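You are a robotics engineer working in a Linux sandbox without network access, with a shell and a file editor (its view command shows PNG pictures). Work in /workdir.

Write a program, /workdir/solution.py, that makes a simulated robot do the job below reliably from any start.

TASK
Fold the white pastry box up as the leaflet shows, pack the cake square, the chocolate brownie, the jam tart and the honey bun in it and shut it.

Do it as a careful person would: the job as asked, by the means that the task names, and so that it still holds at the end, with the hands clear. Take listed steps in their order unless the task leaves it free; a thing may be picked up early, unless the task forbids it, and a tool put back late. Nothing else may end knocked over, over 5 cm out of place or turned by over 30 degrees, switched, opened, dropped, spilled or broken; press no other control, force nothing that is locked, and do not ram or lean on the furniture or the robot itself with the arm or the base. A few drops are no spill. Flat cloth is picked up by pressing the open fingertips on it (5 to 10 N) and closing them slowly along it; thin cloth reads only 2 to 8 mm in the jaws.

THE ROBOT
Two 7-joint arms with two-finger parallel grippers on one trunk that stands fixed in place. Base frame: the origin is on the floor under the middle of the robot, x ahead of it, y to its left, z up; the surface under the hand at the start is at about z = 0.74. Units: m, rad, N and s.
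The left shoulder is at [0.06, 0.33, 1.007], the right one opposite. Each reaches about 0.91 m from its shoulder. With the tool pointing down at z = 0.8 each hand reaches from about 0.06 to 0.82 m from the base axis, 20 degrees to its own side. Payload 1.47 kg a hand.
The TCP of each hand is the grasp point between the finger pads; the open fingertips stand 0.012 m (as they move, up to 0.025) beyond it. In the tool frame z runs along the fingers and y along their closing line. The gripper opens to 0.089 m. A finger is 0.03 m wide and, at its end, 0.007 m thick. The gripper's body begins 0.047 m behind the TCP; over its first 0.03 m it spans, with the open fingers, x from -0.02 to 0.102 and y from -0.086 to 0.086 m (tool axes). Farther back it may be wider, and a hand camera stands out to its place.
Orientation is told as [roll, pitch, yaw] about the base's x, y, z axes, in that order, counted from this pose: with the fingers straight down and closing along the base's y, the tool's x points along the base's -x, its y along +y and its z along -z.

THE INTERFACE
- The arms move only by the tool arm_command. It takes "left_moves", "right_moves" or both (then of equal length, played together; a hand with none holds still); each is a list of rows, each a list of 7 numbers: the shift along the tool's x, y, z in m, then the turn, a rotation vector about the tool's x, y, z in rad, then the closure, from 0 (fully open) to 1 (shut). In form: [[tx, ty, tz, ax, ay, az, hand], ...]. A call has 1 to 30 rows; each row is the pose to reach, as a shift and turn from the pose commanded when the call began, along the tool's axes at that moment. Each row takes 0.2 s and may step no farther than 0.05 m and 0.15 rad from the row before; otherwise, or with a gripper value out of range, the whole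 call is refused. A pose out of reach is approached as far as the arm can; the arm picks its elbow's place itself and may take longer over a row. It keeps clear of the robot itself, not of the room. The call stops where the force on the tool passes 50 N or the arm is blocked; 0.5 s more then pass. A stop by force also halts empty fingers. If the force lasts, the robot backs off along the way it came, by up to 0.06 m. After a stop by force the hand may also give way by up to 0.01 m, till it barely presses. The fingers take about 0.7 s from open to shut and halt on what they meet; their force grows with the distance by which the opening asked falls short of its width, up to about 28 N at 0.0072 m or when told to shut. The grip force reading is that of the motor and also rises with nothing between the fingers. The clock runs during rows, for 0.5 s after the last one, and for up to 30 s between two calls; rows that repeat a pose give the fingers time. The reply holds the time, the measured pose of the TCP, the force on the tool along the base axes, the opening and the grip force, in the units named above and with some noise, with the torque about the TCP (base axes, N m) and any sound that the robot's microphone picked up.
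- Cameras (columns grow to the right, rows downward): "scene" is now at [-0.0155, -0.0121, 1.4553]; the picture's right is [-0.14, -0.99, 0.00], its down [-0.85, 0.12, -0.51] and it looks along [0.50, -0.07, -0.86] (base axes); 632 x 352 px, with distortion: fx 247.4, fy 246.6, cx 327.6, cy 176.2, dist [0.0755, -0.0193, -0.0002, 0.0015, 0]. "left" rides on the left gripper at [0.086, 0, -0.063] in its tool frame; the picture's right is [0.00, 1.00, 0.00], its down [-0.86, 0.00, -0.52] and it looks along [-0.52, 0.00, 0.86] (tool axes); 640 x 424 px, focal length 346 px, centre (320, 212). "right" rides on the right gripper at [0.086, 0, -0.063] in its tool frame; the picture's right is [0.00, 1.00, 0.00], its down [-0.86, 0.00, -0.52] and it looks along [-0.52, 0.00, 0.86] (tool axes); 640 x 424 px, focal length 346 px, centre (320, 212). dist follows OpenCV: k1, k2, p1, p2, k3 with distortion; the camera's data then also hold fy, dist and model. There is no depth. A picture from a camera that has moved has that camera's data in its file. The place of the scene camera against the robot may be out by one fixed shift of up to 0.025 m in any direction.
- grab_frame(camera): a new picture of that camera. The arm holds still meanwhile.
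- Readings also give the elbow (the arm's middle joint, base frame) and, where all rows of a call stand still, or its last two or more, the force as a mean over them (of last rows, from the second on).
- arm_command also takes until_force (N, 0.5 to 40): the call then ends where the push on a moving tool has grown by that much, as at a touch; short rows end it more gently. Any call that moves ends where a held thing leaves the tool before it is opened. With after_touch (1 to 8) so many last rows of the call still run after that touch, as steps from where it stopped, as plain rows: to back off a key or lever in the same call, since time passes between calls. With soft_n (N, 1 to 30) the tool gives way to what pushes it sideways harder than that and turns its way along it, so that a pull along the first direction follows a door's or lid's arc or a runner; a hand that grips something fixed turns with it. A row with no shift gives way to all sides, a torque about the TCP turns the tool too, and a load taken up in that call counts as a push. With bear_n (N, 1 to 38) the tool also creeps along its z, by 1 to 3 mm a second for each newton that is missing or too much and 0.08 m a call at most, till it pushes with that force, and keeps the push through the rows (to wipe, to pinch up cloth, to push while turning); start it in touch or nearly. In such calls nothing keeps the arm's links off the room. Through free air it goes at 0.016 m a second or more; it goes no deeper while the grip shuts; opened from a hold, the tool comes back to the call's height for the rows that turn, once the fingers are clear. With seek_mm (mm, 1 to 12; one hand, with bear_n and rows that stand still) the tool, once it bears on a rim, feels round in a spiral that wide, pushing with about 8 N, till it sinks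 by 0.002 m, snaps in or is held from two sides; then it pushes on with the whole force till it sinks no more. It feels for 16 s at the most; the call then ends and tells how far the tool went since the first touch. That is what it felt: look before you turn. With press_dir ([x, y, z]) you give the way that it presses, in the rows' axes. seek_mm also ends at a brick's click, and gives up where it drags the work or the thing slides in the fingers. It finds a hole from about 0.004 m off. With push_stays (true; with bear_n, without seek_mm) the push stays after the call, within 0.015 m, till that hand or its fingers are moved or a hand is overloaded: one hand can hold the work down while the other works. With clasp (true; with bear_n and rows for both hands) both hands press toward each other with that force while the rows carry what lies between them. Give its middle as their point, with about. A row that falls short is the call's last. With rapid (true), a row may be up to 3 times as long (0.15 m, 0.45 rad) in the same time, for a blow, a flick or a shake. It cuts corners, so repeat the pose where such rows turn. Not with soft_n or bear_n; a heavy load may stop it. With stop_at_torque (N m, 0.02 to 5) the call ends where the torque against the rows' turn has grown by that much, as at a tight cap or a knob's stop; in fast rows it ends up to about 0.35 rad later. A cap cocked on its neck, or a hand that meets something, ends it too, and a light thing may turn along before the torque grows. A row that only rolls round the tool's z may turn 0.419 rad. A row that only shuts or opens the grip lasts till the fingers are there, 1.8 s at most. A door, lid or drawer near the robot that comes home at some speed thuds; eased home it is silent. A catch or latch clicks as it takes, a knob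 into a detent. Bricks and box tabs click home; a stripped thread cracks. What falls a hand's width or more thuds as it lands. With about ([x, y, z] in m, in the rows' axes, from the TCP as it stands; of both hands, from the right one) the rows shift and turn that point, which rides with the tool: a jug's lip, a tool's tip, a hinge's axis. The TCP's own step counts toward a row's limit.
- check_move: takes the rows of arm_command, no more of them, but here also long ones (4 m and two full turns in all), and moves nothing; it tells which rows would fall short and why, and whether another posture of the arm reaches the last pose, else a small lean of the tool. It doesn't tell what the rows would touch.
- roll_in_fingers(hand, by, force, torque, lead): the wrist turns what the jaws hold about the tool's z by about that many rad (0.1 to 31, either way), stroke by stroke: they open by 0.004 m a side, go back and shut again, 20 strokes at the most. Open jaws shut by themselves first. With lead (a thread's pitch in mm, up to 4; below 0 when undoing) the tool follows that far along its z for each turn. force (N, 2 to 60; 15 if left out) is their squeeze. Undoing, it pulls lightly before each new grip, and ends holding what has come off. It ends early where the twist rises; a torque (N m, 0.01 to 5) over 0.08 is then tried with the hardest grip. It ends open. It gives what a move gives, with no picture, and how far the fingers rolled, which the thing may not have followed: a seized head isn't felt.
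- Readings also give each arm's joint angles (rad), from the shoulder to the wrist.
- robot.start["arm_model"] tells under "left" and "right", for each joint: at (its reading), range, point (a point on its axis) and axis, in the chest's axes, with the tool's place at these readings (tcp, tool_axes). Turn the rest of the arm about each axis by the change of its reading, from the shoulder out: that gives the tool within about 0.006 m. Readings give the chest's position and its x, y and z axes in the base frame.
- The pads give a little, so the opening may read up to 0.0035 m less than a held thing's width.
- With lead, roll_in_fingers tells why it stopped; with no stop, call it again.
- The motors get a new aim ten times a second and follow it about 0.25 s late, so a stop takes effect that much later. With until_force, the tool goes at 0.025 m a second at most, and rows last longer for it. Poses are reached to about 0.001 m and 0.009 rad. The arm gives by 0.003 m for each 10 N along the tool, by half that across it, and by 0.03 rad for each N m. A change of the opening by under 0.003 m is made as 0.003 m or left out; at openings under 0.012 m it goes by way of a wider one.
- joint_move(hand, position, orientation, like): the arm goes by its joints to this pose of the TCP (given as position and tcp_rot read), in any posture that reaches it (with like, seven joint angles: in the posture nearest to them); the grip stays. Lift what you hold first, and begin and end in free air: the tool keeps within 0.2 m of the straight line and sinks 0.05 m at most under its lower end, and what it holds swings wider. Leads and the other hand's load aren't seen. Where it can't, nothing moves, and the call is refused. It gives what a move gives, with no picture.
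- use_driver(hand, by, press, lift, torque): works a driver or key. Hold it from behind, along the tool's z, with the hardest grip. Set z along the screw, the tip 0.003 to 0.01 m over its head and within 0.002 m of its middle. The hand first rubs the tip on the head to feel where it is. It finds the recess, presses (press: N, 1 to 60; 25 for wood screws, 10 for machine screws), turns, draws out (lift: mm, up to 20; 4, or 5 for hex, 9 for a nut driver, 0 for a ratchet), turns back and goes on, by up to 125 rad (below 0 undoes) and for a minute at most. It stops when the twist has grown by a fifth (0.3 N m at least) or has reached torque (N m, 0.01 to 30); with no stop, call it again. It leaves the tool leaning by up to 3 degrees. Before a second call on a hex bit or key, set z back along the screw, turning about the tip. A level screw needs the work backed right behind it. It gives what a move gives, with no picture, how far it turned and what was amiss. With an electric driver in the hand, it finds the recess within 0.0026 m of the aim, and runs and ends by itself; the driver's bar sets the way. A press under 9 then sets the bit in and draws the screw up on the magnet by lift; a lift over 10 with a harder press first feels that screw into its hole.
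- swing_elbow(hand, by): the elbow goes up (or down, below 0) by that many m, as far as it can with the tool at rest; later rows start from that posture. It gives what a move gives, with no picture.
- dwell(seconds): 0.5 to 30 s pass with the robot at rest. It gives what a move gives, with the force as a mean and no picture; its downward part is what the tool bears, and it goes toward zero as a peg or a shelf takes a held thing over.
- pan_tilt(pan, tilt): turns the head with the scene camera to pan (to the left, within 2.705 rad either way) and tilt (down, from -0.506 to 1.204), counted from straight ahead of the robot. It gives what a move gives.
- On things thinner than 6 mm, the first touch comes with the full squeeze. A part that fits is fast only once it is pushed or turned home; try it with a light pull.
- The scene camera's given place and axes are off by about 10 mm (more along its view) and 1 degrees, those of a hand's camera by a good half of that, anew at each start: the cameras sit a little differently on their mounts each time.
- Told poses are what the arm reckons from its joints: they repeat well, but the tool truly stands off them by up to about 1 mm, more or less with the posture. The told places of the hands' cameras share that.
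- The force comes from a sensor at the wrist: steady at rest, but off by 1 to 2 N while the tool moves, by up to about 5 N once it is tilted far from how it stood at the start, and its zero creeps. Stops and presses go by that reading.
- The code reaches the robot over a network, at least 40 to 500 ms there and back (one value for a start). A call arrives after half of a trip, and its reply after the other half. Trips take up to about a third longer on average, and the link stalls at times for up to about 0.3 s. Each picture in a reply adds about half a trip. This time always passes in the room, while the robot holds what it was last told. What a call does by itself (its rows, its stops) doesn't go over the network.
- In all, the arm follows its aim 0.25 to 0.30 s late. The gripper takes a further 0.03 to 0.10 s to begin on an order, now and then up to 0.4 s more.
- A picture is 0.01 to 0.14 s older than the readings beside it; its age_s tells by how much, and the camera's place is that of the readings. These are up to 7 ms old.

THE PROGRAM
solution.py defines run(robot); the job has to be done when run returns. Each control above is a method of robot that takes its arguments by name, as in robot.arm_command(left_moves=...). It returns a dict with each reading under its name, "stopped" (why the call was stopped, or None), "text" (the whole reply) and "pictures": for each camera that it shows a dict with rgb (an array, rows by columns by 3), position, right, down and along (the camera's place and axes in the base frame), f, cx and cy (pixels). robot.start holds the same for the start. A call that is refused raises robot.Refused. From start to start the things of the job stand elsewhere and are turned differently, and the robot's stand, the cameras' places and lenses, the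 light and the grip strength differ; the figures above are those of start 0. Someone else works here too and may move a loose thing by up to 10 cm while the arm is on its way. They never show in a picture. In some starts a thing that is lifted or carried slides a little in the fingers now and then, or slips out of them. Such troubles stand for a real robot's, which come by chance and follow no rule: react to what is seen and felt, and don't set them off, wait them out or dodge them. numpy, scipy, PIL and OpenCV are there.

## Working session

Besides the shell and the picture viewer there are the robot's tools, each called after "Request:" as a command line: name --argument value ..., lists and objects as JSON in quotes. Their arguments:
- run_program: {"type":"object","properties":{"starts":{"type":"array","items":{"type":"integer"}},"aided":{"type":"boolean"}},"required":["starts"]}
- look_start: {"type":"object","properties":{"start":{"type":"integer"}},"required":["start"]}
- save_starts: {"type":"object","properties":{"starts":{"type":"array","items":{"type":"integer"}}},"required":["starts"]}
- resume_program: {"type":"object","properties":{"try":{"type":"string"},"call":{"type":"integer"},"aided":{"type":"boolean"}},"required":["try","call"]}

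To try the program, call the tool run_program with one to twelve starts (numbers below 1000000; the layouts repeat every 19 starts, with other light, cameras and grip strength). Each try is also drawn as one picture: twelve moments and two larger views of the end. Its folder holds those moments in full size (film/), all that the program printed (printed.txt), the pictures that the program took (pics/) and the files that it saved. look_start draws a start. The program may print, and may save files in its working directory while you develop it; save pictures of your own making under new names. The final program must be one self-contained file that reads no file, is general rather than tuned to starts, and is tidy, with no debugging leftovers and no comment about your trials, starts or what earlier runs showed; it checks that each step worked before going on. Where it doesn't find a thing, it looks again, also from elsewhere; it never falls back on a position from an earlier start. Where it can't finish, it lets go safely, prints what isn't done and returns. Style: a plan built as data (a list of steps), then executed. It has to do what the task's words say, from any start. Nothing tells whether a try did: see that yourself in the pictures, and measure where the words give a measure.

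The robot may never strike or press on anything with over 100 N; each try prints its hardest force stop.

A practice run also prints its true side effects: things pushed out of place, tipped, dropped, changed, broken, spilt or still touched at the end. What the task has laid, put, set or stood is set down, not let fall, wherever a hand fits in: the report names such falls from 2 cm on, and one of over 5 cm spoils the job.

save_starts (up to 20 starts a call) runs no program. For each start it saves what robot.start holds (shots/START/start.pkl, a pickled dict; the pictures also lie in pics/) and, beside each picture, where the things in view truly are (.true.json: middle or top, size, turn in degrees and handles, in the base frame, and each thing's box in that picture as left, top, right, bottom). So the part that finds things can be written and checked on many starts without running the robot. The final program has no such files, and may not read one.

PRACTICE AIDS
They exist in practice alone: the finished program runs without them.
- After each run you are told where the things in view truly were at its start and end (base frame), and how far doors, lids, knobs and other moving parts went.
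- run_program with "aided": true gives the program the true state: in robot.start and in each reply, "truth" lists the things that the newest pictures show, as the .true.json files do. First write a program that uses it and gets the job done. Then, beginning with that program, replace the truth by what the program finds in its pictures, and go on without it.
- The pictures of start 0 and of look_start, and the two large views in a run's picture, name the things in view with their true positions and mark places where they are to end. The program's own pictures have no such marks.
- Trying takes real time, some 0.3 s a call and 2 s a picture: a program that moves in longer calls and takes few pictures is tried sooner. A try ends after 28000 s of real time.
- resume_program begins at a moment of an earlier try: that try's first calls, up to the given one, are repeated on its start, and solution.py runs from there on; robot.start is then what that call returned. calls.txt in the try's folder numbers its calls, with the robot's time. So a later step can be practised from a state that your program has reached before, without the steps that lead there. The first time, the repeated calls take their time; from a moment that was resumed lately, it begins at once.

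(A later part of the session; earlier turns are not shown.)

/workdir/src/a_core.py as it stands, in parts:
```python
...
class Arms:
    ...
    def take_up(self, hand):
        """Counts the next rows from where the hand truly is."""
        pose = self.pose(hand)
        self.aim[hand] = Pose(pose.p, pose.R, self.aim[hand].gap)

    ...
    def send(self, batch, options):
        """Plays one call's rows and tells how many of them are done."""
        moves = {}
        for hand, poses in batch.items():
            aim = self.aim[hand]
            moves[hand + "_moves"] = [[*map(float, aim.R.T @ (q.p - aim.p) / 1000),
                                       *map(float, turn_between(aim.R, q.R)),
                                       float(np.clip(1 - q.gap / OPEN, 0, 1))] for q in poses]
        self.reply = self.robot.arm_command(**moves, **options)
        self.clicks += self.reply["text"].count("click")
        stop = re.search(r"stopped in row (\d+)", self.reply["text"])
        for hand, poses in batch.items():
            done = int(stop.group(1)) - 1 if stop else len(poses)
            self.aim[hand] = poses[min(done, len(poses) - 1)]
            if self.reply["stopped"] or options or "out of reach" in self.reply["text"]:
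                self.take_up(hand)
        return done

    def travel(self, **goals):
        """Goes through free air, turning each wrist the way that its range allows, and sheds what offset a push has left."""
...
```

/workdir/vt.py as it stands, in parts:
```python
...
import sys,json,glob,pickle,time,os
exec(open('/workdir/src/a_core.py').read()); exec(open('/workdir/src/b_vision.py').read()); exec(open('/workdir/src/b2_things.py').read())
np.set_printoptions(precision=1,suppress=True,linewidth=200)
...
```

```bash
cd /workdir && sed -n 1,400p src/c_job.py
```

```text
# ------------------------------------------------------------------------ what the robot knows

def slanted(hand, lean=0, out=X, slant=25):
    """Fingers down and closing along X, camera on top; the body slants to the hand's own side and leans toward `out`."""
    own = OWN_SIDE[hand] * Y
    return axes(-cos(slant) * (cos(lean) * UP + sin(lean) * out) - sin(slant) * own, -own)


def crosswise(lean=0, camera=X):
    """Fingers down and closing along Y; the body leans toward the front wall's side."""
    return axes(-cos(lean) * UP - sin(lean) * Y, camera)


def viewpoint(frame, p, R, distance):
    """The pose from which a hand's camera looks at p."""
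    eye = CAMERA + distance * np.array([-0.5185, 0, 0.855])
    return Pose(frame.at(p - R @ eye), frame.R @ R, OPEN)


LID_ANGLES = [{"back wall": wall, "lid": lid, "flap": 86 if wall + lid > 170 else 64}
              for wall in range(24, 92, 4) for lid in range(0, 96, 4)]


class Job:
    """The robot, and all that it has seen so far."""

    def __init__(self, robot):
        self.robot, self.arms = robot, Arms(robot)
        self.state = {panel.name: 0.0 for panel in PANELS[1:]}
        self.edge = self.leaflet = None
        self.places = {}

    @property
    def box(self):
        return Frame(self.state["x"], self.state["y"], self.state["yaw"])

    def outlines(self, but=None):
        return [self.places[pastry.name].at(pastry.corners) for pastry in PASTRIES if pastry is not but]

    def tray_place(self, x, y):
        """A place for the tray at x, and as near to y as the pastries on the table allow."""
        lane = abs(x - self.box.x) / 2 + 95
        in_the_way = [outline for outline in self.outlines() if np.abs(outline[:, 0] - (x + self.box.x) / 2).min() < lane]
        return Frame(x, min([y] + [outline[:, 1].min() - 140 for outline in in_the_way]), 0)

    def view(self, camera):
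        picture = self.robot.grab_frame(camera=camera)["pictures"][camera]
        return View(camera, picture, [self.arms.pose(hand) for hand in HANDS])

    def look_down(self, shift=(0, 0), higher=0):
        """Pictures from above: the left hand's of the tray, the right hand's of its back and the lid."""
        over = Frame(max(self.box.x + shift[0], 330), self.box.y + shift[1], 0)
        lid_top = max(0, 212 * sin(self.state["back wall"]))
        self.arms.travel(left=viewpoint(over, (0, 70, 0), slanted("left"), 300 + higher),
                         right=viewpoint(over, (10, -140, 0), slanted("right"), 300 + higher + min(lid_top, 110)))
        for hand in HANDS:
            self.arms.unwind(hand)
        return [self.view(hand) for hand in HANDS]

    def measure(self, folds=()):
        """Finds the box and all its folds anew; those named may have fallen far short of their angles."""
        for shift, higher in (((0, 0), 0), ((30, 30), 50), ((-20, -30), 90)):
            with suppress(Failed, self.robot.Refused):
                if self.fit(self.look_down(shift, higher), folds):
                    return
            self.arms.recover()
        raise Failed("the box is not to be made out")

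    def angles_short_of(self, name):
        return [{name: angle} for angle in np.arange(-4, self.state[name] + 22, 4.0)]

    def fit(self, views, folds):
        leeway = {panel.name: 8 if panel.name in folds else 3 for panel in PANELS[1:]}
        leeway.update(x=6, y=6, yaw=3)
        best = (0, None)
        for spread, yaw_spread, pitch in ((16, 4, 4), (126, 27, 9)):
            state = search_place(views[0], self.state, (spread, spread), yaw_spread, pitch)
            state = refine(views, state, {name: leeway[name] for name in ("x", "y", "yaw")}, (8, 4))
            for _ in range(2 if folds else 1):
                for choices in [LID_ANGLES] if "lid" in folds else [self.angles_short_of(name) for name in folds]:
                    state = search_folds(views, state, choices)
                state = refine(views, state, leeway)
            found, expected = support(views, state)
            best = max(best, (found / max(expected, 100), state), key=lambda b: b[0])
            if best[0] > 0.7:
                break
        if best[0] > 0.5:
            self.state = best[1]
        return best[0] > 0.5


# ------------------------------------------------------------------------------ getting ready

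def find_blank(job):
    """Finds the blank roughly, with the head's camera."""
    job.state.update(x=420.0, y=-150.0, yaw=0.0)
    for attempt in range(3):
        view = job.view("scene")
        state = search_place(view, job.state, (190, 260), 45, 10)
        state = refine([view], state, {"x": 20, "y": 20, "yaw": 5, ("scene", "along"): 25}, (4, 3, 2))
        found, expected = support([view], state)
        if found > 0.5 * max(expected, 200):
            job.state = state
            return
        job.arms.travel(left=Pose((400, 300, 330), upright(0), OPEN), right=Pose((330, -480, 400), upright(0), OPEN))
        job.robot.pan_tilt(pan=-0.35 * attempt, tilt=1.0)
    raise Failed("no blank is in sight")


def survey(job):
    """Looks at the blank from three sides, which tells how the hands' cameras sit, and at the table round it."""
    find_blank(job)
    over, views = Frame(np.clip(job.box.x - 30, 340, 440), job.box.y, 0), []
    for yaw in (270, 180, 90):
        job.arms.travel(**{hand: viewpoint(over, (0, y, 0), slanted(hand) if yaw == 90 else upright(OWN_SIDE[hand] * yaw), 330)
                           for hand, y in (("left", 60), ("right", -170))})
        views += [job.view(hand) for hand in HANDS]
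    leeway = {(hand, part): 0.7 if i < 3 else 6 for hand in HANDS for i, part in enumerate(MOUNT)}
    state = search_place(views[-2], job.state, (126, 126), 18, 9)
    state = refine(views, state, {"x": 10, "y": 10, "yaw": 3, **leeway}, (18, 14, 10, 7, 5, 3, 3, 2))
    if min(found / max(expected, 50) for found, expected in (support([view], state) for view in views)) < 0.55:
        raise Failed("the pictures of the blank do not agree")
    job.state, box = state, Frame(state["x"], state["y"], 0)
    job.edge, seen = find_wood_edge(views, state, np.arange(170, box.x - 60), box.y + np.arange(-420, 340, 8), True)
    if seen < 25:
        raise Failed("the table's front edge is not in sight")
    leaflet, seen = find_wood_edge(views[4:], state, box.x + np.arange(110, 330), box.y + np.arange(-200, 100, 8), False)
    job.leaflet = leaflet if seen > 60 else Frame(job.edge.x + 300, box.y, 0)


def list_pastries(job, wanted=PASTRIES):
    """Looks over the table beside the box until these pastries are found."""
    missing = list(wanted)
    for x, y, distance in ((170, 300, 400), (120, 420, 400), (300, 380, 400), (280, 200, 400), (120, 180, 340), (150, 20, 400),
                           (240, 280, 320), (100, 330, 320)):
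        job.arms.travel(left=viewpoint(ROOM, (job.edge.x + x, job.box.y + y, 0), slanted("left"), distance))
        view = job.view("left")
        for pastry in list(missing):
            place = find_pastry(view, job.state, pastry, np.arange(job.edge.x + 10, 720, 2), np.arange(-450, 480, 2))
            if place:
                job.places[pastry.name] = place
                missing.remove(pastry)
        if not missing:
            return
    raise Failed("not in sight: " + ", ".join(pastry.name for pastry in missing))


OVERHANG = 15


def way_to(start, goal, t):
    """The blank's place on its way; it moves sideways first, which takes it away from the pastries."""
    sideways = 1 - (1 - t) ** 3 if goal.y < start.y else t
    return Frame(start.x + t * (goal.x - start.x), start.y + sideways * (goal.y - start.y),
                 start.yaw + t * (goal.yaw - start.yaw))


def folding_place(job):
    """At the table's edge, and as far to the right as it takes to keep the flaps off the pastries."""
    def room(frame, margin):
        return min(apart(frame.at(part), outline) for outline in job.outlines()
                   for part in (block(384, 160), block(284 + 2 * margin, 262 + 2 * margin)))

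    def merit(y):
        goal = Frame(*job.edge.at((131 - OVERHANG, y - job.edge.y, 0))[:2], job.edge.yaw)
        on_the_way = min(room(way_to(job.box, goal, t), 0) for t in np.linspace(0.2, 1, 9))
        return min(room(goal, 15), on_the_way + 5, 16) - 0.01 * abs(y - liked), goal

    liked = np.clip(job.box.y, -220, -60)
    return max(map(merit, np.arange(liked, max(liked - 150, -295), -5)), key=lambda m: m[0])[1]


def drag_to_edge(job):
    """Slides the blank under two fingertips till its near side stands out over the table's edge."""
    goal, arms, spots, lead = folding_place(job), job.arms, np.array([(35, 60, 0), (35, -220, 0)]), 1.35

    def tips(*stops):
        return {hand: [frame.tip(spot + z * UP, slanted(hand, slant=3)) for frame, z in stops] for hand, spot in zip(HANDS, spots)}

    job.measure()
    for _ in range(6):
        start = job.box
        off = goal.local(start.origin)
        if abs(off[0]) < 3.2 and abs(off[1]) < 10 and abs(start.yaw - goal.yaw) < 1.8:
            return
        beyond = Frame(*(start.origin + lead * (goal.origin - start.origin))[:2], start.yaw + lead * (goal.yaw - start.yaw))
        frames = [way_to(start, beyond, t) for t in np.linspace(0, 1, 6)]
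        arms.travel(**{hand: path[0] for hand, path in tips((start, 100)).items()})
        arms.move(**tips((start, 30), (start, 12), (start, 7)))
        arms.move(step=20, options={"bear_n": 6}, **tips(*((frame, 7) for frame in [start] * 5 + frames + [beyond] * 2)))
        arms.move(**tips((beyond, 20), (beyond, 100)))
        job.state.update(x=goal.x, y=goal.y, yaw=goal.yaw)
        job.measure()
        asked, made = (frame.at(spots) - start.at(spots) for frame in (beyond, job.box))
        lead = 1 / np.clip((asked * made).sum() / (asked * asked).sum(), 0.33, 0.8)
    raise Failed("the blank does not come to the table's edge")


# ----------------------------------------------------------------------------- sides and ears

FRONT_HINGE = np.array([0, 86.6, CARD / 2])
BACK_HINGE = np.array([0, -86.5, CARD / 2])
END = {"far": X, "near": -X}
STEEP = axes(-cos(3) * UP + sin(3) * Y, -Y)


def hold_down(job, hand, xy, R, force=20):
    """Pins the card to the table with shut fingertips, till the hand is moved again."""
    job.arms.travel(**{hand: job.box.tip((*xy, 100), R, low=True)})
    job.arms.move(**{hand: [job.box.tip((*xy, z), R, low=True) for z in (20, 6)]})
    job.arms.bear(hand, force)


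def stand_by(job, hand):
    job.arms.travel(**{hand: job.box.tip((30, 260, 170) if hand == "left" else (60, -230, 200), slanted(hand))})


def check_pinch(job, hand, what):
    if not LEAST_PINCH < job.arms.gap(hand) < 16:
        raise Failed(what + " is not between the fingers")


def raise_near_side(job):
    """Lifts the overhanging edge against the pinned far side, which creases that one, then bends the near side over."""
    box, arms = job.box, job.arms

    def under(angle, bite, lean=12, gap=80, depth=11):
        R = slanted("left", lean, -X)
        edge = np.array([81.5, 30, 0]) + (212.5 - bite) * (sin(angle) * UP - cos(angle) * X)
        return box.tip(edge + depth * (sin(lean) * X - cos(lean) * UP), R, gap, pad=-X)

    def pinch(angle, lean, r=22, gap=3, ask=0):
        hinge = np.array([83.5, 30, CARD / 2]) + 163 * (sin(angle) * UP - cos(angle) * X)
        return job.box.tip(hinge + r * (cos(lean) * UP - sin(lean) * X), slanted("left", lean, -X), gap, ask)

    arms.travel(left=under(0, -6).raised(100))
    hold_down(job, "right", (106, -25), slanted("right", 14))
    arms.move(left=[under(0, -6).raised(20), under(0, -6), under(0, -6), under(0, 0), under(0, 4), under(0, 5), under(8, 6),
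                    under(16, 7, gap=70), under(25, 8, gap=60), under(35, 8, gap=50), under(45, 8, 15, 40),
                    under(55, 7, 18, 30, 14), under(63, 5, 22, 24, 22)])
    arms.move(left=[pinch(63, 24, gap=12, ask=12)] + [pinch(63, 24)] * 3)
    check_pinch(job, "left", "the near side")
    pin = arms.aim["right"]
    arms.move(left=[pinch(*a) for a in ((50, 20), (38, 15), (25, 10), (12, 5), (0, 0), (0, -10))],
              right=[pin.raised(z) for z in (1, 6, 24, 66, 106)] + [pin.shifted(box.R @ (-16, -165, 136))])
    arms.take_up("right")
    arms.move(left=[pinch(0, -48)] * 8)
    clear_of_right_arm = np.interp(box.y, (-280, -230), (348, 320))
    job.state["x"] += max(0, min(clear_of_right_arm - box.x, -job.leaflet.local(box.origin)[0] - 190))
    arms.move(left=[pinch(0, 10)] * 2 + [pinch(0, 10, r, gap, gap) for r, gap in ((22, 30), (22, 40), (22, 40), (100, 40))])


def raise_far_side(job):
    """Hooks the side's raised edge and sweeps it well past upright, as it springs back by half."""
    box, arms = job.box, job.arms
    first = np.clip(job.state["far side"], 16, 24)
    depth, slope = 49.5 * sin(first) - 8, np.interp(job.leaflet.local(box.origin)[0], (-215, -182), (30, 18))

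    def outside(angle, r):
        return (81.5, -25, CARD / 2) + r * (cos(angle) * X + sin(angle) * UP) + CARD / 2 * (sin(angle) * X - cos(angle) * UP)

    def hook(angle, bite, lean=slope, gap=50):
        R = slanted("right", lean)
        return box.tip(outside(angle, 49.5 - bite) - depth * (sin(lean) * X + cos(lean) * UP), R, gap, pad=X)

    def face(angle, gap=28):
        return box.tip(outside(angle, 41.5), slanted("right"), gap, pad=X, low=True)

    lift = [hook(first, 4), hook(38, 4, gap=45), hook(52, 4, slope - 4, 40), hook(66, 4, 11, 35), hook(80, 4, 5, 30)]
    over = [face(angle) for angle in np.linspace(100, 152, 5)]
    ready = box.tip((138, -25, 9), slanted("right", slope - 10), 56, pad=X)
    arms.travel(right=ready.raised(80))
    hold_down(job, "left", (-48, 50), slanted("left"))
    arms.move(step=20, right=[ready.raised(20), ready, ready, hook(first, -4)] + lift + over + over[-1:] * 8)
    arms.move(step=20, right=over[::-1] + [face(75, 35), face(75, 35).raised(70)])
    arms.ease_off("left")


def fold_ear(job, end, way, hand):
    """Pushes an ear round with shut fingers, then squeezes it flat on its side so that it stays square."""
    box, arms, R, sx, z = job.box, job.arms, slanted(hand), END[end][0], 25
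    shaft = (50 - z) / -R[2, 2]
    outline = np.array([R @ (15 * a, b * half, -back) for a in (-1, 1) for b in (-1, 1)
                        for back, half in ((0, 4), (shaft, 11))])[:, :2]
    lead = -(outline[:, 1] * way).min()

    def push(angle, off=0):
        along, normal = np.array([-sx * sin(angle), way * cos(angle)]), np.array([sx * cos(angle), way * sin(angle)])
        depth = outline @ normal
        touch = np.average(outline, axis=0, weights=np.exp((depth.min() - depth) / 2))
        p = np.array([85 * sx, 83.2 * way]) + (38 - touch @ along) * along + (CARD / 2 + off - depth.min()) * normal
        return box.tip((*p, z), R)

    def astride(x, beyond, gap, ask=None):
        return box.tip((sx * x, way * (83.2 + beyond + lead), z), R, gap, ask)

    ready = push(10, 14 + 49 * cos(job.state[end + " side"]))
    arms.travel(**{hand: ready.raised(60)})
    arms.move(step=20, **{hand: [ready] + [push(angle) for angle in np.linspace(10, 115, 7)]
                          + [astride(50, 15, 0), astride(52, 42, 0)]})
    arms.move(step=20, **{hand: [astride(68, 42, 30)] + [astride(85, 42, 58)] * 2
                          + [astride(85, -28, 58), astride(84, -33, 40), astride(83, -36, 20)] + [astride(82, -36, 6, 0)] * 3})
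    arms.move(step=30, **{hand: [astride(84, -33, 40)] + [astride(85, -28, 58)] * 2
                          + [astride(85, 20, 58), astride(85, 20, 58).raised(60)]})


def fold_near_back_ear(job):
    hold_down(job, "right", (45, -235), slanted("right"))
    fold_ear(job, "near", -1, "left")
    job.arms.ease_off("right")


def fold_far_back_ear(job):
    hold_down(job, "left", (0, 55 if job.state["front wall"] < 10 else 35), slanted("left"))
    fold_ear(job, "far", -1, "right")
    job.arms.ease_off("left")


def fold_front_ear(job, end):
    job.arms.travel(left=job.box.tip((100 * END[end][0], 170, 110), slanted("left")))
    hold_down(job, "right", (0, -62), STEEP)
    fold_ear(job, end, 1, "left")
    job.arms.ease_off("right")


# ------------------------------------------------------------------------ front and back walls

def spoke(angle):
    return cos(angle) * Y + sin(angle) * UP


def pitch_tray(job, grip, hinge, angles):
    """Takes the tray by its far side and tips it over a hinge, which the table then creases."""
    box, arms = job.box, job.arms
    arms.travel(right=grip(40, 40).raised(65))
    arms.move(right=[grip(40, 40), grip(15, 15)] + [grip(3, 0)] * 3)
    check_pinch(job, "right", "the far side")
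    tipped = [box.swung(grip(3, 0), hinge, X, angle).raised(1) for angle in (0, *angles)]
    arms.move(right=tipped[1:] + tipped[-1:] * 2)
    arms.move(right=tipped[-2::-1] + [grip(30, 30), grip(40, 40), grip(40, 40), grip(40, 40).raised(68)])


def crease_front_wall(job):
    def grip(gap, ask):
        return job.box.tip((82.3, 50, 23.5), slanted("right", 2), gap, ask)

    stand_by(job, "left")
    pitch_tray(job, grip, FRONT_HINGE, (-8, -16, -24, -32, -42))


def refold_back_ears(job):
    """An ear that has been pushed out is in the back wall's way."""
    for fold in (fold_near_back_ear, fold_far_back_ear):
        fold(job)
        job.measure()


def crease_back_wall(job):
    def grip(gap, ask):
        return job.box.tip((81.5, 5, 24), axes(-spoke(45), -Y), gap, ask)

    job.arms.travel(left=job.box.tip((-40, 330, 200), slanted("left")))
    pitch_tray(job, grip, BACK_HINGE, (15, 30, 45, 60, 75, 90, 96))


def raise_front_wall(job):
    """Hooks the front flap up, pinches it at the wall's top and bends the inner wall inward."""
    box, arms, first = job.box, job.arms, job.state["front wall"]

    def hook(angle, bite, lean, gap, depth=12):
        R = crosswise(lean)
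        return box.tip(FRONT_HINGE + (102 - bite) * spoke(angle) + depth * R[:, 2], R, gap, pad=Y)

    def pinch(wall, inner, gap=3, ask=0, r=-1):
        return job.box.tip(FRONT_HINGE + 49.2 * spoke(wall) + r * spoke(inner), crosswise(90 - inner), gap, ask)

    start = hook(first, -9, 22, 50)
    arms.travel(left=start.raised(80))
    hold_down(job, "right", (0, -59), STEEP, 22)
    lift = [(25, 3, 22, 50), (35, 3, 22, 45), (45, 3, 25, 40), (55, 4, 25, 35, 14), (65, 4, 22, 26, 22)]
    arms.move(step=20, left=[start.raised(20), start, start, hook(first, 3, 22, 50)] + [hook(*a) for a in lift if a[0] > first]
              + [pinch(75, 72, 20, 20, 20), pinch(82, 80, 14, 14), pinch(82, 82, 12, 12)] + [pinch(82, 82)] * 3)
    check_pinch(job, "left", "the front wall")
    arms.move(left=[pinch(96, 96)] * 3)
    arms.ease_off("right", 80)
    nearer = job.tray_place(min(box.x, max(380, job.edge.x + 75)), max(box.y, -180))
    job.state.update(x=nearer.x, y=nearer.y, yaw=min(box.yaw, np.interp(nearer.y, (-215, -180), (-6, 0))))
    arms.move(left=pinch(92, 94), right=job.box.tip((60, -270, 150), axes(-UP, -Y)))
    arms.move(left=[pinch(70, 96), pinch(50, 100), pinch(42, 120)] + [pinch(36, 140)] * 3)
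    arms.move(left=[pinch(48, 115), pinch(50, 100), pinch(50, 100, 30, 30)] + [pinch(50, 100, 40, 40)] * 2
              + [pinch(50, 100, 40, 40, 90)])


def on_back_ears(box, higher):
    return box.tip((0, -83, 49.5 + higher), axes(-UP, -Y), OPEN)


def brace_sides(job):
    """Draws the sides upright by their front ears, then stands the open right fingers on the back ears to keep them so."""
```

```bash
cd /workdir && sed -n 400,790p src/c_job.py
```

```text
    """Draws the sides upright by their front ears, then stands the open right fingers on the back ears to keep them so."""
    box, arms = job.box, job.arms

    def ear_top(end, t):
        side = job.state[end + " side"] + t * (92 - job.state[end + " side"])
        up, inward = cos(side) * END[end] + sin(side) * UP, cos(side) * UP - sin(side) * END[end]
        return 81.5 * END[end] + 83 * Y + CARD / 2 * UP + 40.5 * up + 51 * inward

    def on_front_ears(t, higher):
        far, near = ear_top("far", t), ear_top("near", t)
        return box.tip((far + near) / 2 + higher * UP, axes(np.cross(Y, far - near), Y), min(88.5, far[0] - near[0]))

    arms.travel(left=on_front_ears(0, 70), right=on_back_ears(box, 70))
    arms.move(left=on_front_ears(0, 12), right=on_back_ears(box, 20))
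    arms.move(step=10, left=[on_front_ears(0, 1)] + [on_front_ears(t, -1) for t in (0, 0.2, 0.4, 0.6, 0.8, 1, 1)],
              right=[on_back_ears(box, z) for z in (20, 20, 20, 17, 14, 10, 4, 0)])
    arms.bear("right", 16)
    arms.ease_off("left", 85)


def seat_tabs(job):
    """Rocks the pinched walls till they lie together, then leans inward, which shears the tabs down into their slots."""
    box, arms, clicks = job.box, job.arms, job.arms.clicks

    def rock(lean, y, z=17, ask=0, gap=16):
        return box.tip((0, y, z), crosswise(lean), gap, ask)

    arms.move(step=20, left=[rock(0, 75)] * 2)
    for attempt in range(4):
        if attempt:
            arms.move(step=4, right=on_back_ears(box, 0))
            arms.bear("right", 16)
        for path in ([rock(6, 76), rock(12, 77), rock(12, 77)],
                     [rock(0, 79), rock(-6, 79), rock(-6, 79)],
                     [rock(0, 80), rock(8, 80), rock(8, 80)],
                     [rock(0, 81), rock(-6, 81), rock(0, 81), rock(6, 81), rock(0, 81, 14), rock(0, 81, 14)]):
            if arms.gap("left") > 11:
                arms.move(step=20, left=path)
        arms.move(step=20, left=[rock(0, 76, 15, 26)] * 3)
        arms.move(step=20, left=[rock(0, 83, 11, 20, 10)] + [rock(0, 83, 11, 0, 10)] * 3)
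        arms.move(step=4, right=on_back_ears(box, 20))
        for _ in range(2):
            arms.move(step=20, left=[rock(lean, 83, 11, 0, 10) for lean in (4, -12, -12, 0, 0)])
            if arms.clicks >= clicks + 2:
                arms.move(step=30, left=[rock(0, 83, 11, 26, 10)] * 3 + [rock(0, 83, 75, 26, 10)] + [rock(0, 82, 75, 0, 10)] * 3
                          + [rock(0, 82, 60, 0, 10)])
                return
    raise Failed("the tabs do not click home")


def roll_inner_wall(job):
    """Stands the front wall up, rolls the inner wall over the ears and presses it home."""
    box, arms = job.box, job.arms

    def outer(wall, r, lean, gap=74):
        return box.tip(FRONT_HINGE + r * spoke(wall) + CARD / 2 * spoke(wall - 90), crosswise(lean), gap, pad=Y)

    def inner(angle, lean=0):
        top = min(88, angle - 90 if angle < 160 else 70 + 0.4 * (angle - 160))
        p = FRONT_HINGE + 49.2 * UP + 6.6 * spoke(90 + top) + 39 * spoke(angle) + CARD / 2 * spoke(angle - 90)
        return box.tip(p, crosswise(lean), (87 - p[1]) / cos(lean), pad=-Y)

    ready = outer(job.state["front wall"] - 13, 50, 40)
    brace_sides(job)
    arms.travel(left=ready.shifted(box.R @ (0, 15, 80)))
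    arms.move(left=[ready.shifted(box.R @ (0, 15, 0)), ready])
    arms.move(step=20, left=[outer(55, 46, 42), outer(65, 45, 45), outer(78, 44, 52)] + [outer(93, 43, 60)] * 2)
    arms.move(step=20, left=[outer(93, 43, 60, 58), inner(141, 48), inner(170, 22), inner(195), inner(210)] + [inner(225)] * 2)
    if arms.gap("left") > 45:
        raise Failed("the inner wall does not roll over")
    arms.move(step=20, left=[inner(235), inner(243)])
    seat_tabs(job)
    job.state.update({"wall top": 89.0, "inner wall": 90.0})
    arms.bear("left", 25, rows=8, stays=False)
    arms.move(left=arms.aim["left"].raised(80), right=arms.aim["right"].raised(60))


# ------------------------------------------------------------------------------------ the lid

FRONT_FOOT = np.array([0, 88.0, 0])
LID_HINGE = np.array([0, -86.5, 50.7])
TILT = 35


def wall_grip(box, z, gap=9, ask=0):
    return box.tip((0, 83.3, z), crosswise(), gap, ask)


def lid_x(job, y):
    """For the lid's work the box stands out from the arms' feet, but short of the leaflet."""
    foot = job.leaflet.at(np.outer([y - 260 - job.leaflet.y, y - job.leaflet.y], Y))
    return np.clip(foot[:, 0].min() - 140, 345, 420)


def crease_lid(job):
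    """Holds the tray tipped forward, so that the lid stands up, and folds the wings and the flap between the jaws."""
    box, arms, rest = job.box, job.arms, job.state["back wall"] + 8
    place = job.tray_place(lid_x(job, box.y), max(box.y, -160))

    def held(tilt, higher=1):
        return place.swung(wall_grip(place, 17), FRONT_FOOT, X, -tilt).raised(higher)

    def lid_axes(tilt, wall):
        along, inside = spoke(180 - tilt - wall), spoke(90 - tilt - wall)
        return FRONT_FOOT + turn(X, -tilt) @ (BACK_HINGE - FRONT_FOOT) + 49.2 * along, along, inside

    def fold_wing(end):
        def wing(angle, r=27, out=122, slant=20, gap=3, ask=0):
            hinge, along, inside = lid_axes(TILT, rest)
            way = cos(angle) * END[end] + sin(angle) * inside
            R = axes(-cos(slant) * along - sin(slant) * way, way)
            return place.tip(hinge + 76.7 * END[end] + r * way + out * along, R, gap, ask)

        first = max(0, job.state[end + " wing"])
        arms.travel(right=wing(first, 35, 228, 5, 80, 80))
        arms.move(right=[wing(first, 40, 180, 20, 80, 80)] + [wing(first, gap=gap, ask=gap) for gap in (80, 50, 20)]
                  + [wing(first)] * 3)
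        check_pinch(job, "right", "the " + end + " wing")
        arms.move(right=[wing(angle) for angle in (15, 30, 45, 60, 75, 90, 105, 122, 122, 122) if angle > first])
        arms.move(right=[wing(angle) for angle in (95, 75, 64)] + [wing(64, gap=30, ask=30)] * 3
                  + [wing(64, 45, 180, 20, 30, 30), wing(64, 45, 228, 10, 30, 30)])

    def fold_flap():
        def flap(tilt, wall, angle, r=14, gap=3, ask=0):
            hinge, along, inside = lid_axes(tilt, wall)
            way = cos(angle) * along + sin(angle) * inside
            return place.tip(hinge + 162.8 * along + r * way, axes(-way, -X), gap, ask)

        first, shares = np.clip(job.state["flap"], 0, 45), np.linspace(0, 1, 7)[1:]
        arms.travel(right=flap(TILT, rest, first, 65, 88, 88))
        arms.move(right=[flap(TILT, rest, first, 14, gap, gap) for gap in (88, 50, 20)] + [flap(TILT, rest, first)] * 3)
        check_pinch(job, "right", "the flap")
        arms.move(left=[held(TILT * (1 - t), 0.5) for t in shares],
                  right=[flap(TILT * (1 - t), rest + (15 - rest) * t, first + (70 - first) * t) for t in shares])
        arms.take_up("left")
        arms.move(right=[flap(0, 15, angle) for angle in (90, 110, 125, 125, 125)])
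        arms.move(right=[flap(0, 20, 95), flap(0, 27, 70)]
                  + [flap(0, 27, 66, r, gap, gap) for r, gap in ((14, 30), (14, 40), (14, 40), (90, 40))])

    arms.travel(left=wall_grip(box, 90, 40, 40), right=box.tip((60, -200, 330), axes(-UP, -Y)))
    arms.move(left=[wall_grip(box, 17, 40, 40), wall_grip(box, 17, 20, 20)] + [wall_grip(box, 17)] * 3)
    check_pinch(job, "left", "the front wall")
    job.state.update(x=place.x, y=place.y, yaw=place.yaw)
    arms.move(left=[held(tilt) for tilt in (0, 12, 24, TILT, TILT)])
    try:
        arms.bear("left", 12, rows=6)
        for end in END:
            if job.state[end + " wing"] < 45:
                fold_wing(end)
        if job.state["flap"] < 48:
            fold_flap()
    finally:
        arms.let_go("right")
        if arms.gap("left") > LEAST_PINCH:
            arms.move(left=[held(0, 0.5)] + [wall_grip(place, 17, 30, 30)] * 3 + [wall_grip(place, 110, 30, 30)])


def square_wings(job):
    """Pins the lid on the table and presses each wing flat on it, after which the wing stands square."""
    box, arms, wall = job.box, job.arms, job.state["back wall"]

    def on_lid(angle, off=0):
        return box.tip(BACK_HINGE + 72 * spoke(180 - angle) + off * spoke(90 - angle) + CARD / 2 * UP, crosswise(25), low=True)

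    def at_wing(end, angle, off=0, higher=0, lean=0):
        out = 76.7 + 30 * cos(angle) + 8 * sin(angle) + off
        return box.tip(out * END[end] - 255 * Y + (CARD / 2 * (1 - cos(angle)) + 30 * sin(angle) + higher) * UP,
                       slanted("right", lean, END[end]), low=True)

    room_to_lean = np.interp(box.x, (345, 390), (3, 12))
    pinning = [on_lid(wall + 8, 10)] + [on_lid(angle) for angle in np.linspace(wall + 3, 2, 4)]
    arms.travel(left=pinning[0].raised(60), right=box.tip((70, -280, 190), slanted("right")))
    arms.move(left=pinning)
    arms.bear("left", 20)
    for end in END:
        first = job.state[end + " wing"] - 3
        arms.travel(right=at_wing(end, first, 20, 70, -8))
        arms.move(step=20, right=[at_wing(end, first, 20, 0, -8), at_wing(end, first)]
                  + [at_wing(end, angle) for angle in (80, 100, 120, 135, 150, 162, 172) if angle > first]
                  + [at_wing(end, 172, higher=-4)] * 4)
        arms.move(step=20, right=[at_wing(end, angle, 0, higher, min(lean, room_to_lean)) for angle, higher, lean
                                  in ((160, 0, 3), (140, 0, 8), (120, 1, 12), (105, 4, 12), (90, 9, 12), (80, 80, 12))])
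    arms.move(right=box.tip((0, -280, 220), slanted("right")))
    arms.move(left=pinning[::-1] + [pinning[0].raised(70)])
    arms.take_up("left")


def slide_to_middle(job):
    """Draws the packed box to where both hands have room for the lid."""
    box, arms, place = job.box, job.arms, Frame(max(lid_x(job, 0), 370), 0, 0)
    arms.travel(left=wall_grip(box, 100, 24, 24))
    arms.move(left=[wall_grip(box, 33, 24, 24)] + [wall_grip(box, 33)] * 3)
    check_pinch(job, "left", "the front wall")
    job.state.update(x=place.x, y=place.y, yaw=place.yaw)
    arms.move(step=30, left=[wall_grip(place, 33.5)] * 3)
    arms.move(left=[wall_grip(place, 33, 24, 24)] * 3 + [wall_grip(place, 100, 24, 24)])


def shut_lid(job):
    """The right hand lifts the lid and cradles its hinge between open fingers; the left tucks the flap in."""
    box, arms = job.box, job.arms

    def front(y, z, lean=55):
        return box.tip((0, y, z), crosswise(lean))

    def under_lid(angle, lean, off=0):
        p = BACK_HINGE + 212 * spoke(180 - angle) - 25 * spoke(90 + lean) - (18 + off) * spoke(lean)
        return box.tip(p, crosswise(-lean, -X))

    def on_lid(angle, r, lean, gap):
        return box.tip(BACK_HINGE + r * spoke(180 - angle) + 5 * spoke(270 - angle), crosswise(-lean, -X), gap, pad=Y)

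    def cradle(off, z, lean):
        return box.tip((0, -88 - off, z), crosswise(-lean, -X), 85, pad=-Y)

    def lid_at(slope, lean):
        rise = (85 * cos(lean) - CARD / 2) * sin(slope) / cos(slope) + CARD / 2 / cos(slope)
        return cradle(0, LID_HINGE[2] + rise - 85 * sin(lean), lean)

    def lower(what, most, **moves):
        arms.move(**moves)
        if arms.load("right") - unloaded > most:
            raise Failed(what + " does not go in")

    wall = job.state["back wall"]
    lift = [under_lid(angle, lean) for angle, lean in ((40, 30), (55, 38), (70, 45)) if angle > wall]
    arms.travel(left=front(105, 130), right=under_lid(wall - 6, 25, 25).raised(110))
    arms.move(left=[front(105, 38), front(92, 38), front(92, 38)])
    arms.move(step=25, right=[under_lid(wall - 6, 25, 25), under_lid(wall, 25)] + lift
              + [on_lid(82, 185, 52, 20), on_lid(89, 165, 58, 50)] + [cradle(43, 42, 62)] * 2)
    unloaded = arms.load("right")
    arms.move(step=15, right=[cradle(20, 42, 62)] + [cradle(0, 42, 62)] * 2)
    lower("a wing", 12, step=15, right=[cradle(0, 36, 55), cradle(0, 30, 48)] + [lid_at(28, 41)] * 2)
    arms.move(left=[front(120, 45), front(125, 84)])
    lower("a wing", 12, right=[lid_at(19, 33)] * 3)
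    arms.move(step=10, left=[front(100, 84), front(85, 83), front(75, 82), front(70, 82), front(70, 82)])
    lower("the flap", 13, step=6, left=[front(72, 74), front(75, 64), front(75, 64)], right=[lid_at(14, 30)] + [lid_at(7.5, 25.5)] * 2)
    arms.move(step=20, left=[front(105, 68), front(115, 125)])
    lower("the flap", 13, step=6, right=[lid_at(4, 24)] + [lid_at(1, 22)] * 2)
    arms.move(step=20, left=[front(62, z, 25) for z in (115, 70, 60, 55, 52, 52, 52)])
    arms.move(left=arms.aim["left"].raised(90), right=arms.aim["right"].shifted(box.R @ (0, -30, 100)))
    job.state.update({"back wall": 88.0, "lid": 92.0, "flap": 86.0})
    measure_lid(job)
    if job.state["back wall"] + job.state["lid"] < 172 or look_into_tray(job):
        raise Failed("the lid does not stay shut")


def measure_lid(job):
    job.measure(("back wall", "lid"))


# ------------------------------------------------------------------------------------ packing

GRIP_HEIGHT = 8
WALLS = [block(172, 3) + s * 81.5 * X for s in (-1, 1)] + [block(10, 166) + 82.5 * Y, block(6, 166) - 84.5 * Y]


def in_tray(job, place):
    return np.abs(job.box.local(place.origin)).max() < 70


def finger_room(job, pastry, place, opening):
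    """The least room that a pastry and the open fingers have at this place and heading."""
    own, tips, knuckles = (place.at(shape) for shape in (pastry.corners, block(opening + 22, 30), block(opening + 46, 30)))
    return min([apart(shape, other) for shape in (own, tips) for other in job.outlines(but=pastry)]
               + [apart(shape, job.box.at(wall)) for shape in (own, knuckles) for wall in WALLS])


def best_grip(job, pastry, opening):
    """The heading with room for the fingers; far out, the hand's broad side keeps off the leaflets."""
    place = job.places[pastry.name]
    least = np.degrees(np.arctan2(place.y - 330, place.x - 60)) + 8
    step, liked = 90 if pastry.period else 15, np.interp(place.x, (450, 550), (70, 20))
    grips = [Frame(place.x, place.y, yaw) for yaw in np.arange(least + (place.yaw - least) % step, 125, step)]
    return max(grips, key=lambda grip: min(finger_room(job, pastry, grip, opening), 6) - 0.03 * abs(grip.yaw - liked))


def free_spot(job, pastry, spot, opening):
    """The planned spot (X, Y, heading) or, if something lies there, the free one next to it."""
    def place(x, y, yaw):
        return Frame(*job.box.at((x, y, 0))[:2], job.box.yaw + yaw)

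    def merit(other):
        return min(finger_room(job, pastry, place(*other), opening), 2) - 0.02 * np.linalg.norm(np.subtract(other, spot))

    if merit(spot) > -1:
        return place(*spot)
    steps = range(-55, 56, 5)
    return place(*max(((x, y, yaw) for x in steps for y in steps for yaw in (-45, 0, 45, 90)), key=merit))


def over(place, z, gap):
    return ROOM.tip((place.x, place.y, z), upright(place.yaw), gap)


def behind_tray(job, pastry, pose):
    """Whether the tray hides a pastry from the camera of a hand at this pose."""
    eye, corners = pose.p + pose.R @ CAMERA, job.places[pastry.name].at(pastry.corners)
    at_rim = corners + (eye - corners) * (52 - corners[:, 2:]) / (eye[2] - corners[:, 2:])
    return (np.abs(job.box.local(at_rim)[:, :2]) < (86, 91)).all(axis=1).mean() > 0.1


def hover(job, pastry, opening, z):
    """Looks at a pastry from above its grip and tells whether it lies where it was last seen."""
    known, span = job.places[pastry.name], np.arange(-130, 131, 2)
    pose = over(best_grip(job, pastry, opening), z, opening)
    if behind_tray(job, pastry, pose):
        list_pastries(job, [pastry])
        job.arms.travel(left=over(best_grip(job, pastry, opening), 90, opening))
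        return np.linalg.norm(job.places[pastry.name].origin - known.origin) < 10
    job.arms.travel(left=pose, right=job.box.tip((-20, -300, 260), slanted("right")))
    xs = known.x + span
    view = job.view("left")
    place = find_pastry(view, job.state, pastry, xs[xs > job.edge.x], known.y + span)
    if not place:
        outline, share = fit_pastry(view, job.state, pastry, known)
        place = outline if share > 0.7 else None
    if place and np.linalg.norm(place.origin - known.origin) < 10:
        job.places[pastry.name] = place
        return True
    job.arms.ease_off("left", 100 - z)
    if place:
        job.places[pastry.name] = place
    else:
        list_pastries(job, [pastry])
    return False


def held_offset(job, pastry):
    """Where the pastry sits in the left hand, against the point between the fingertips."""
    tip = job.arms.pose("left").tip
    place, share = fit_pastry(job.view("left"), job.state, pastry, Frame(*tip[:2], 0), tip[2] - GRIP_HEIGHT, 0.3)
    if share > 0.65:
        return (place.origin - tip) * (1, 1, 0)
    if job.arms.grip("left") > 0.7:
        return np.zeros(3)
    raise Failed("the " + pastry.name + " is not in the hand")


def look_into_tray(job):
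    """Tells the names of the pastries that lie in the tray, and notes their places."""
    job.arms.travel(left=viewpoint(job.box, (0, 25, 0), slanted("left"), 330))
    view, span = job.view("left"), np.arange(-100, 101, 2)
    job.fit([view], ())
    found = {pastry.name: find_pastry(view, job.state, pastry, job.box.x + span, job.box.y + span, CARD) for pastry in PASTRIES}
    found = {name: place for name, place in found.items() if place and in_tray(job, place)}
    job.places.update(found)
    return set(found)


def carry(job, pastry, grip, goal, gap):
    """Takes a pastry low over the table, rising only to pass the tray's wall, and sets it down."""
    arms, way = job.arms, []
    for t in np.linspace(0, 1, 9):
        place = Frame(*(grip.origin + t * (goal.origin - grip.origin))[:2], grip.yaw + t * (goal.yaw - grip.yaw))
        way.append(over(place, np.interp(apart(place.origin[None], job.box.at(block(176, 166))), (70, 120), (72, 40)), gap))
    arms.move(left=way[0], on_slip=lambda: held_offset(job, pastry))
    held_offset(job, pastry)
    arms.move(step=45, left=way[1:], on_slip=lambda: held_offset(job, pastry))
    off = held_offset(job, pastry)
    if np.linalg.norm(off) > 5:
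        goal = Frame(*(goal.origin - off)[:2], goal.yaw)
    down = over(goal, GRIP_HEIGHT + CARD + 1.5, gap)
    arms.move(left=[over(goal, 60, gap), down, down])
    arms.move(left=[down.opened(gap + 10)] * 3 + [down.opened(gap + 10).raised(85)])
    job.places[pastry.name] = goal


def pack(job, pastry, spot):
    """Takes a pastry with a light grip and sets it down on its spot in the tray."""
    arms, opening = job.arms, pastry.grips[0] + 16
    for _ in range(5):
        if in_tray(job, job.places[pastry.name]):
            if pastry.name in look_into_tray(job):
                return
            list_pastries(job, [pastry])
        elif hover(job, pastry, opening, 90) and hover(job, pastry, opening, 38):
            grip = best_grip(job, pastry, opening)
            arms.move(left=[over(grip, GRIP_HEIGHT, opening)] + [over(grip, GRIP_HEIGHT, opening - 6)] * 2)
            for gap in pastry.grips:
                arms.move(left=[over(grip, GRIP_HEIGHT, gap)] * 3)
                if arms.grip("left") > 0.7:
                    break
            carry(job, pastry, grip, free_spot(job, pastry, spot, gap + 10), gap)
    raise Failed("the " + pastry.name + " is not seen in the tray")
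```

```bash
cd /workdir && cat src/d_plan.py
```

```text
# ----------------------------------------------------------------------------------- the plan

# folds: for each fold that the step moves, the angle that it should rest at and the least that will do.
# A fold that cameras can't make out has no angle given; the step itself then tells where it is.
# remedy: what is done before the step is tried again.
Step = namedtuple("Step", "name act args folds remedy", defaults=((), None, None))
SIDE, EAR = (73, 45), (92, 80)

PLAN = [
    Step("find the blank and the table's edge", survey),
    Step("find the pastries", list_pastries),
    Step("slide the blank to the table's edge", drag_to_edge),
    Step("raise the near side", raise_near_side, (), {"near side": (74, 62), "far side": (27, 14)}),
    Step("raise the far side", raise_far_side, (), {"far side": (77, 62)}),
    Step("fold the near back ear in", fold_near_back_ear, (), {"near side": SIDE, "near back ear": EAR}),
    Step("fold the far back ear in", fold_far_back_ear, (), {"far side": SIDE, "far back ear": EAR}),
    Step("fold the far front ear in", fold_front_ear, ("far",), {"far side": SIDE, "far front ear": EAR}),
    Step("fold the near front ear in", fold_front_ear, ("near",), {"near side": SIDE, "near front ear": EAR}),
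    Step("crease the front wall", crease_front_wall, (), {"front wall": (18, 10)}),
    Step("raise the front wall", raise_front_wall, (), {"front wall": (46, 33), "wall top": (48, 25)}),
    Step("roll the inner wall over the ears", roll_inner_wall, (),
         {"front wall": (89, 83), "inner wall": (None, 60), "far side": (90, 83), "near side": (90, 83)}),
    Step("raise the back wall", crease_back_wall, (), {"back wall": (30, 20)}, refold_back_ears),
    Step("fold the lid's wings and flap", crease_lid, (), {"far wing": (63, 45), "near wing": (63, 45), "flap": (64, 48)}),
    Step("square the wings", square_wings, (), {"back wall": (24, 12), "far wing": (92, 83), "near wing": (92, 83)}),
    Step("pack the chocolate brownie", pack, (BROWNIE, (-44, -24, 0))),
    Step("pack the honey bun", pack, (BUN, (-20, 42, 90))),
    Step("pack the jam tart", pack, (TART, (42, 20, 0))),
    Step("pack the cake square", pack, (CAKE, (25, -44, 90))),
    Step("slide the box to the middle", slide_to_middle, (), {}),
    Step("shut the lid", shut_lid, remedy=measure_lid),
]
TRIES = 4


def check_folds(job, folds):
    expected = {name: usual for name, (usual, _) in folds.items() if usual}
    job.state.update(expected)
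    job.measure(expected)
    return [name for name, (_, least) in folds.items() if job.state[name] < least]


def carry_out(job, step):
    """Does a step and checks it; after a miss it lets go, looks and tries again."""
    for attempt in range(TRIES):
        trouble = None
        try:
            if attempt and step.remedy:
                step.remedy(job)
            step.act(job, *step.args)
        except (Failed, job.robot.Refused) as error:
            trouble = error
            job.arms.recover()
        if step.folds is not None:
            short = check_folds(job, step.folds)
            trouble = short and (trouble or "not folded far enough: " + ", ".join(short))
        if not trouble:
            return
    raise Failed(trouble)


def run(robot):
    job = Job(robot)
    for i, step in enumerate(PLAN):
        try:
            carry_out(job, step)
        except (Failed, robot.Refused) as trouble:
            print(f"Could not {step.name}: {trouble}. Not done: " + "; ".join(rest.name for rest in PLAN[i:]))
            return
```

```bash
cd /workdir && python3 - <<'E'
p='src/a_core.py'; s=open(p).read()
s=s.replace("            self.take_up(hand)\n\n\n    def recover","            self.take_up(hand)\n\n    def recover")
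open(p,'w').write(s)
E
./mk final && cp solution.py final_v1.py && grep -n "truth\|open(\|pickle\|print" solution.py
```

```text
629:    return ((red > rank_filter(red, 8, footprint=ring) + 0.11) & (yellow > rank_filter(yellow, 8, footprint=ring) - 0.01)
1554:            print(f"Could not {step.name}: {trouble}. Not done: " + "; ".join(rest.name for rest in PLAN[i:]))
```

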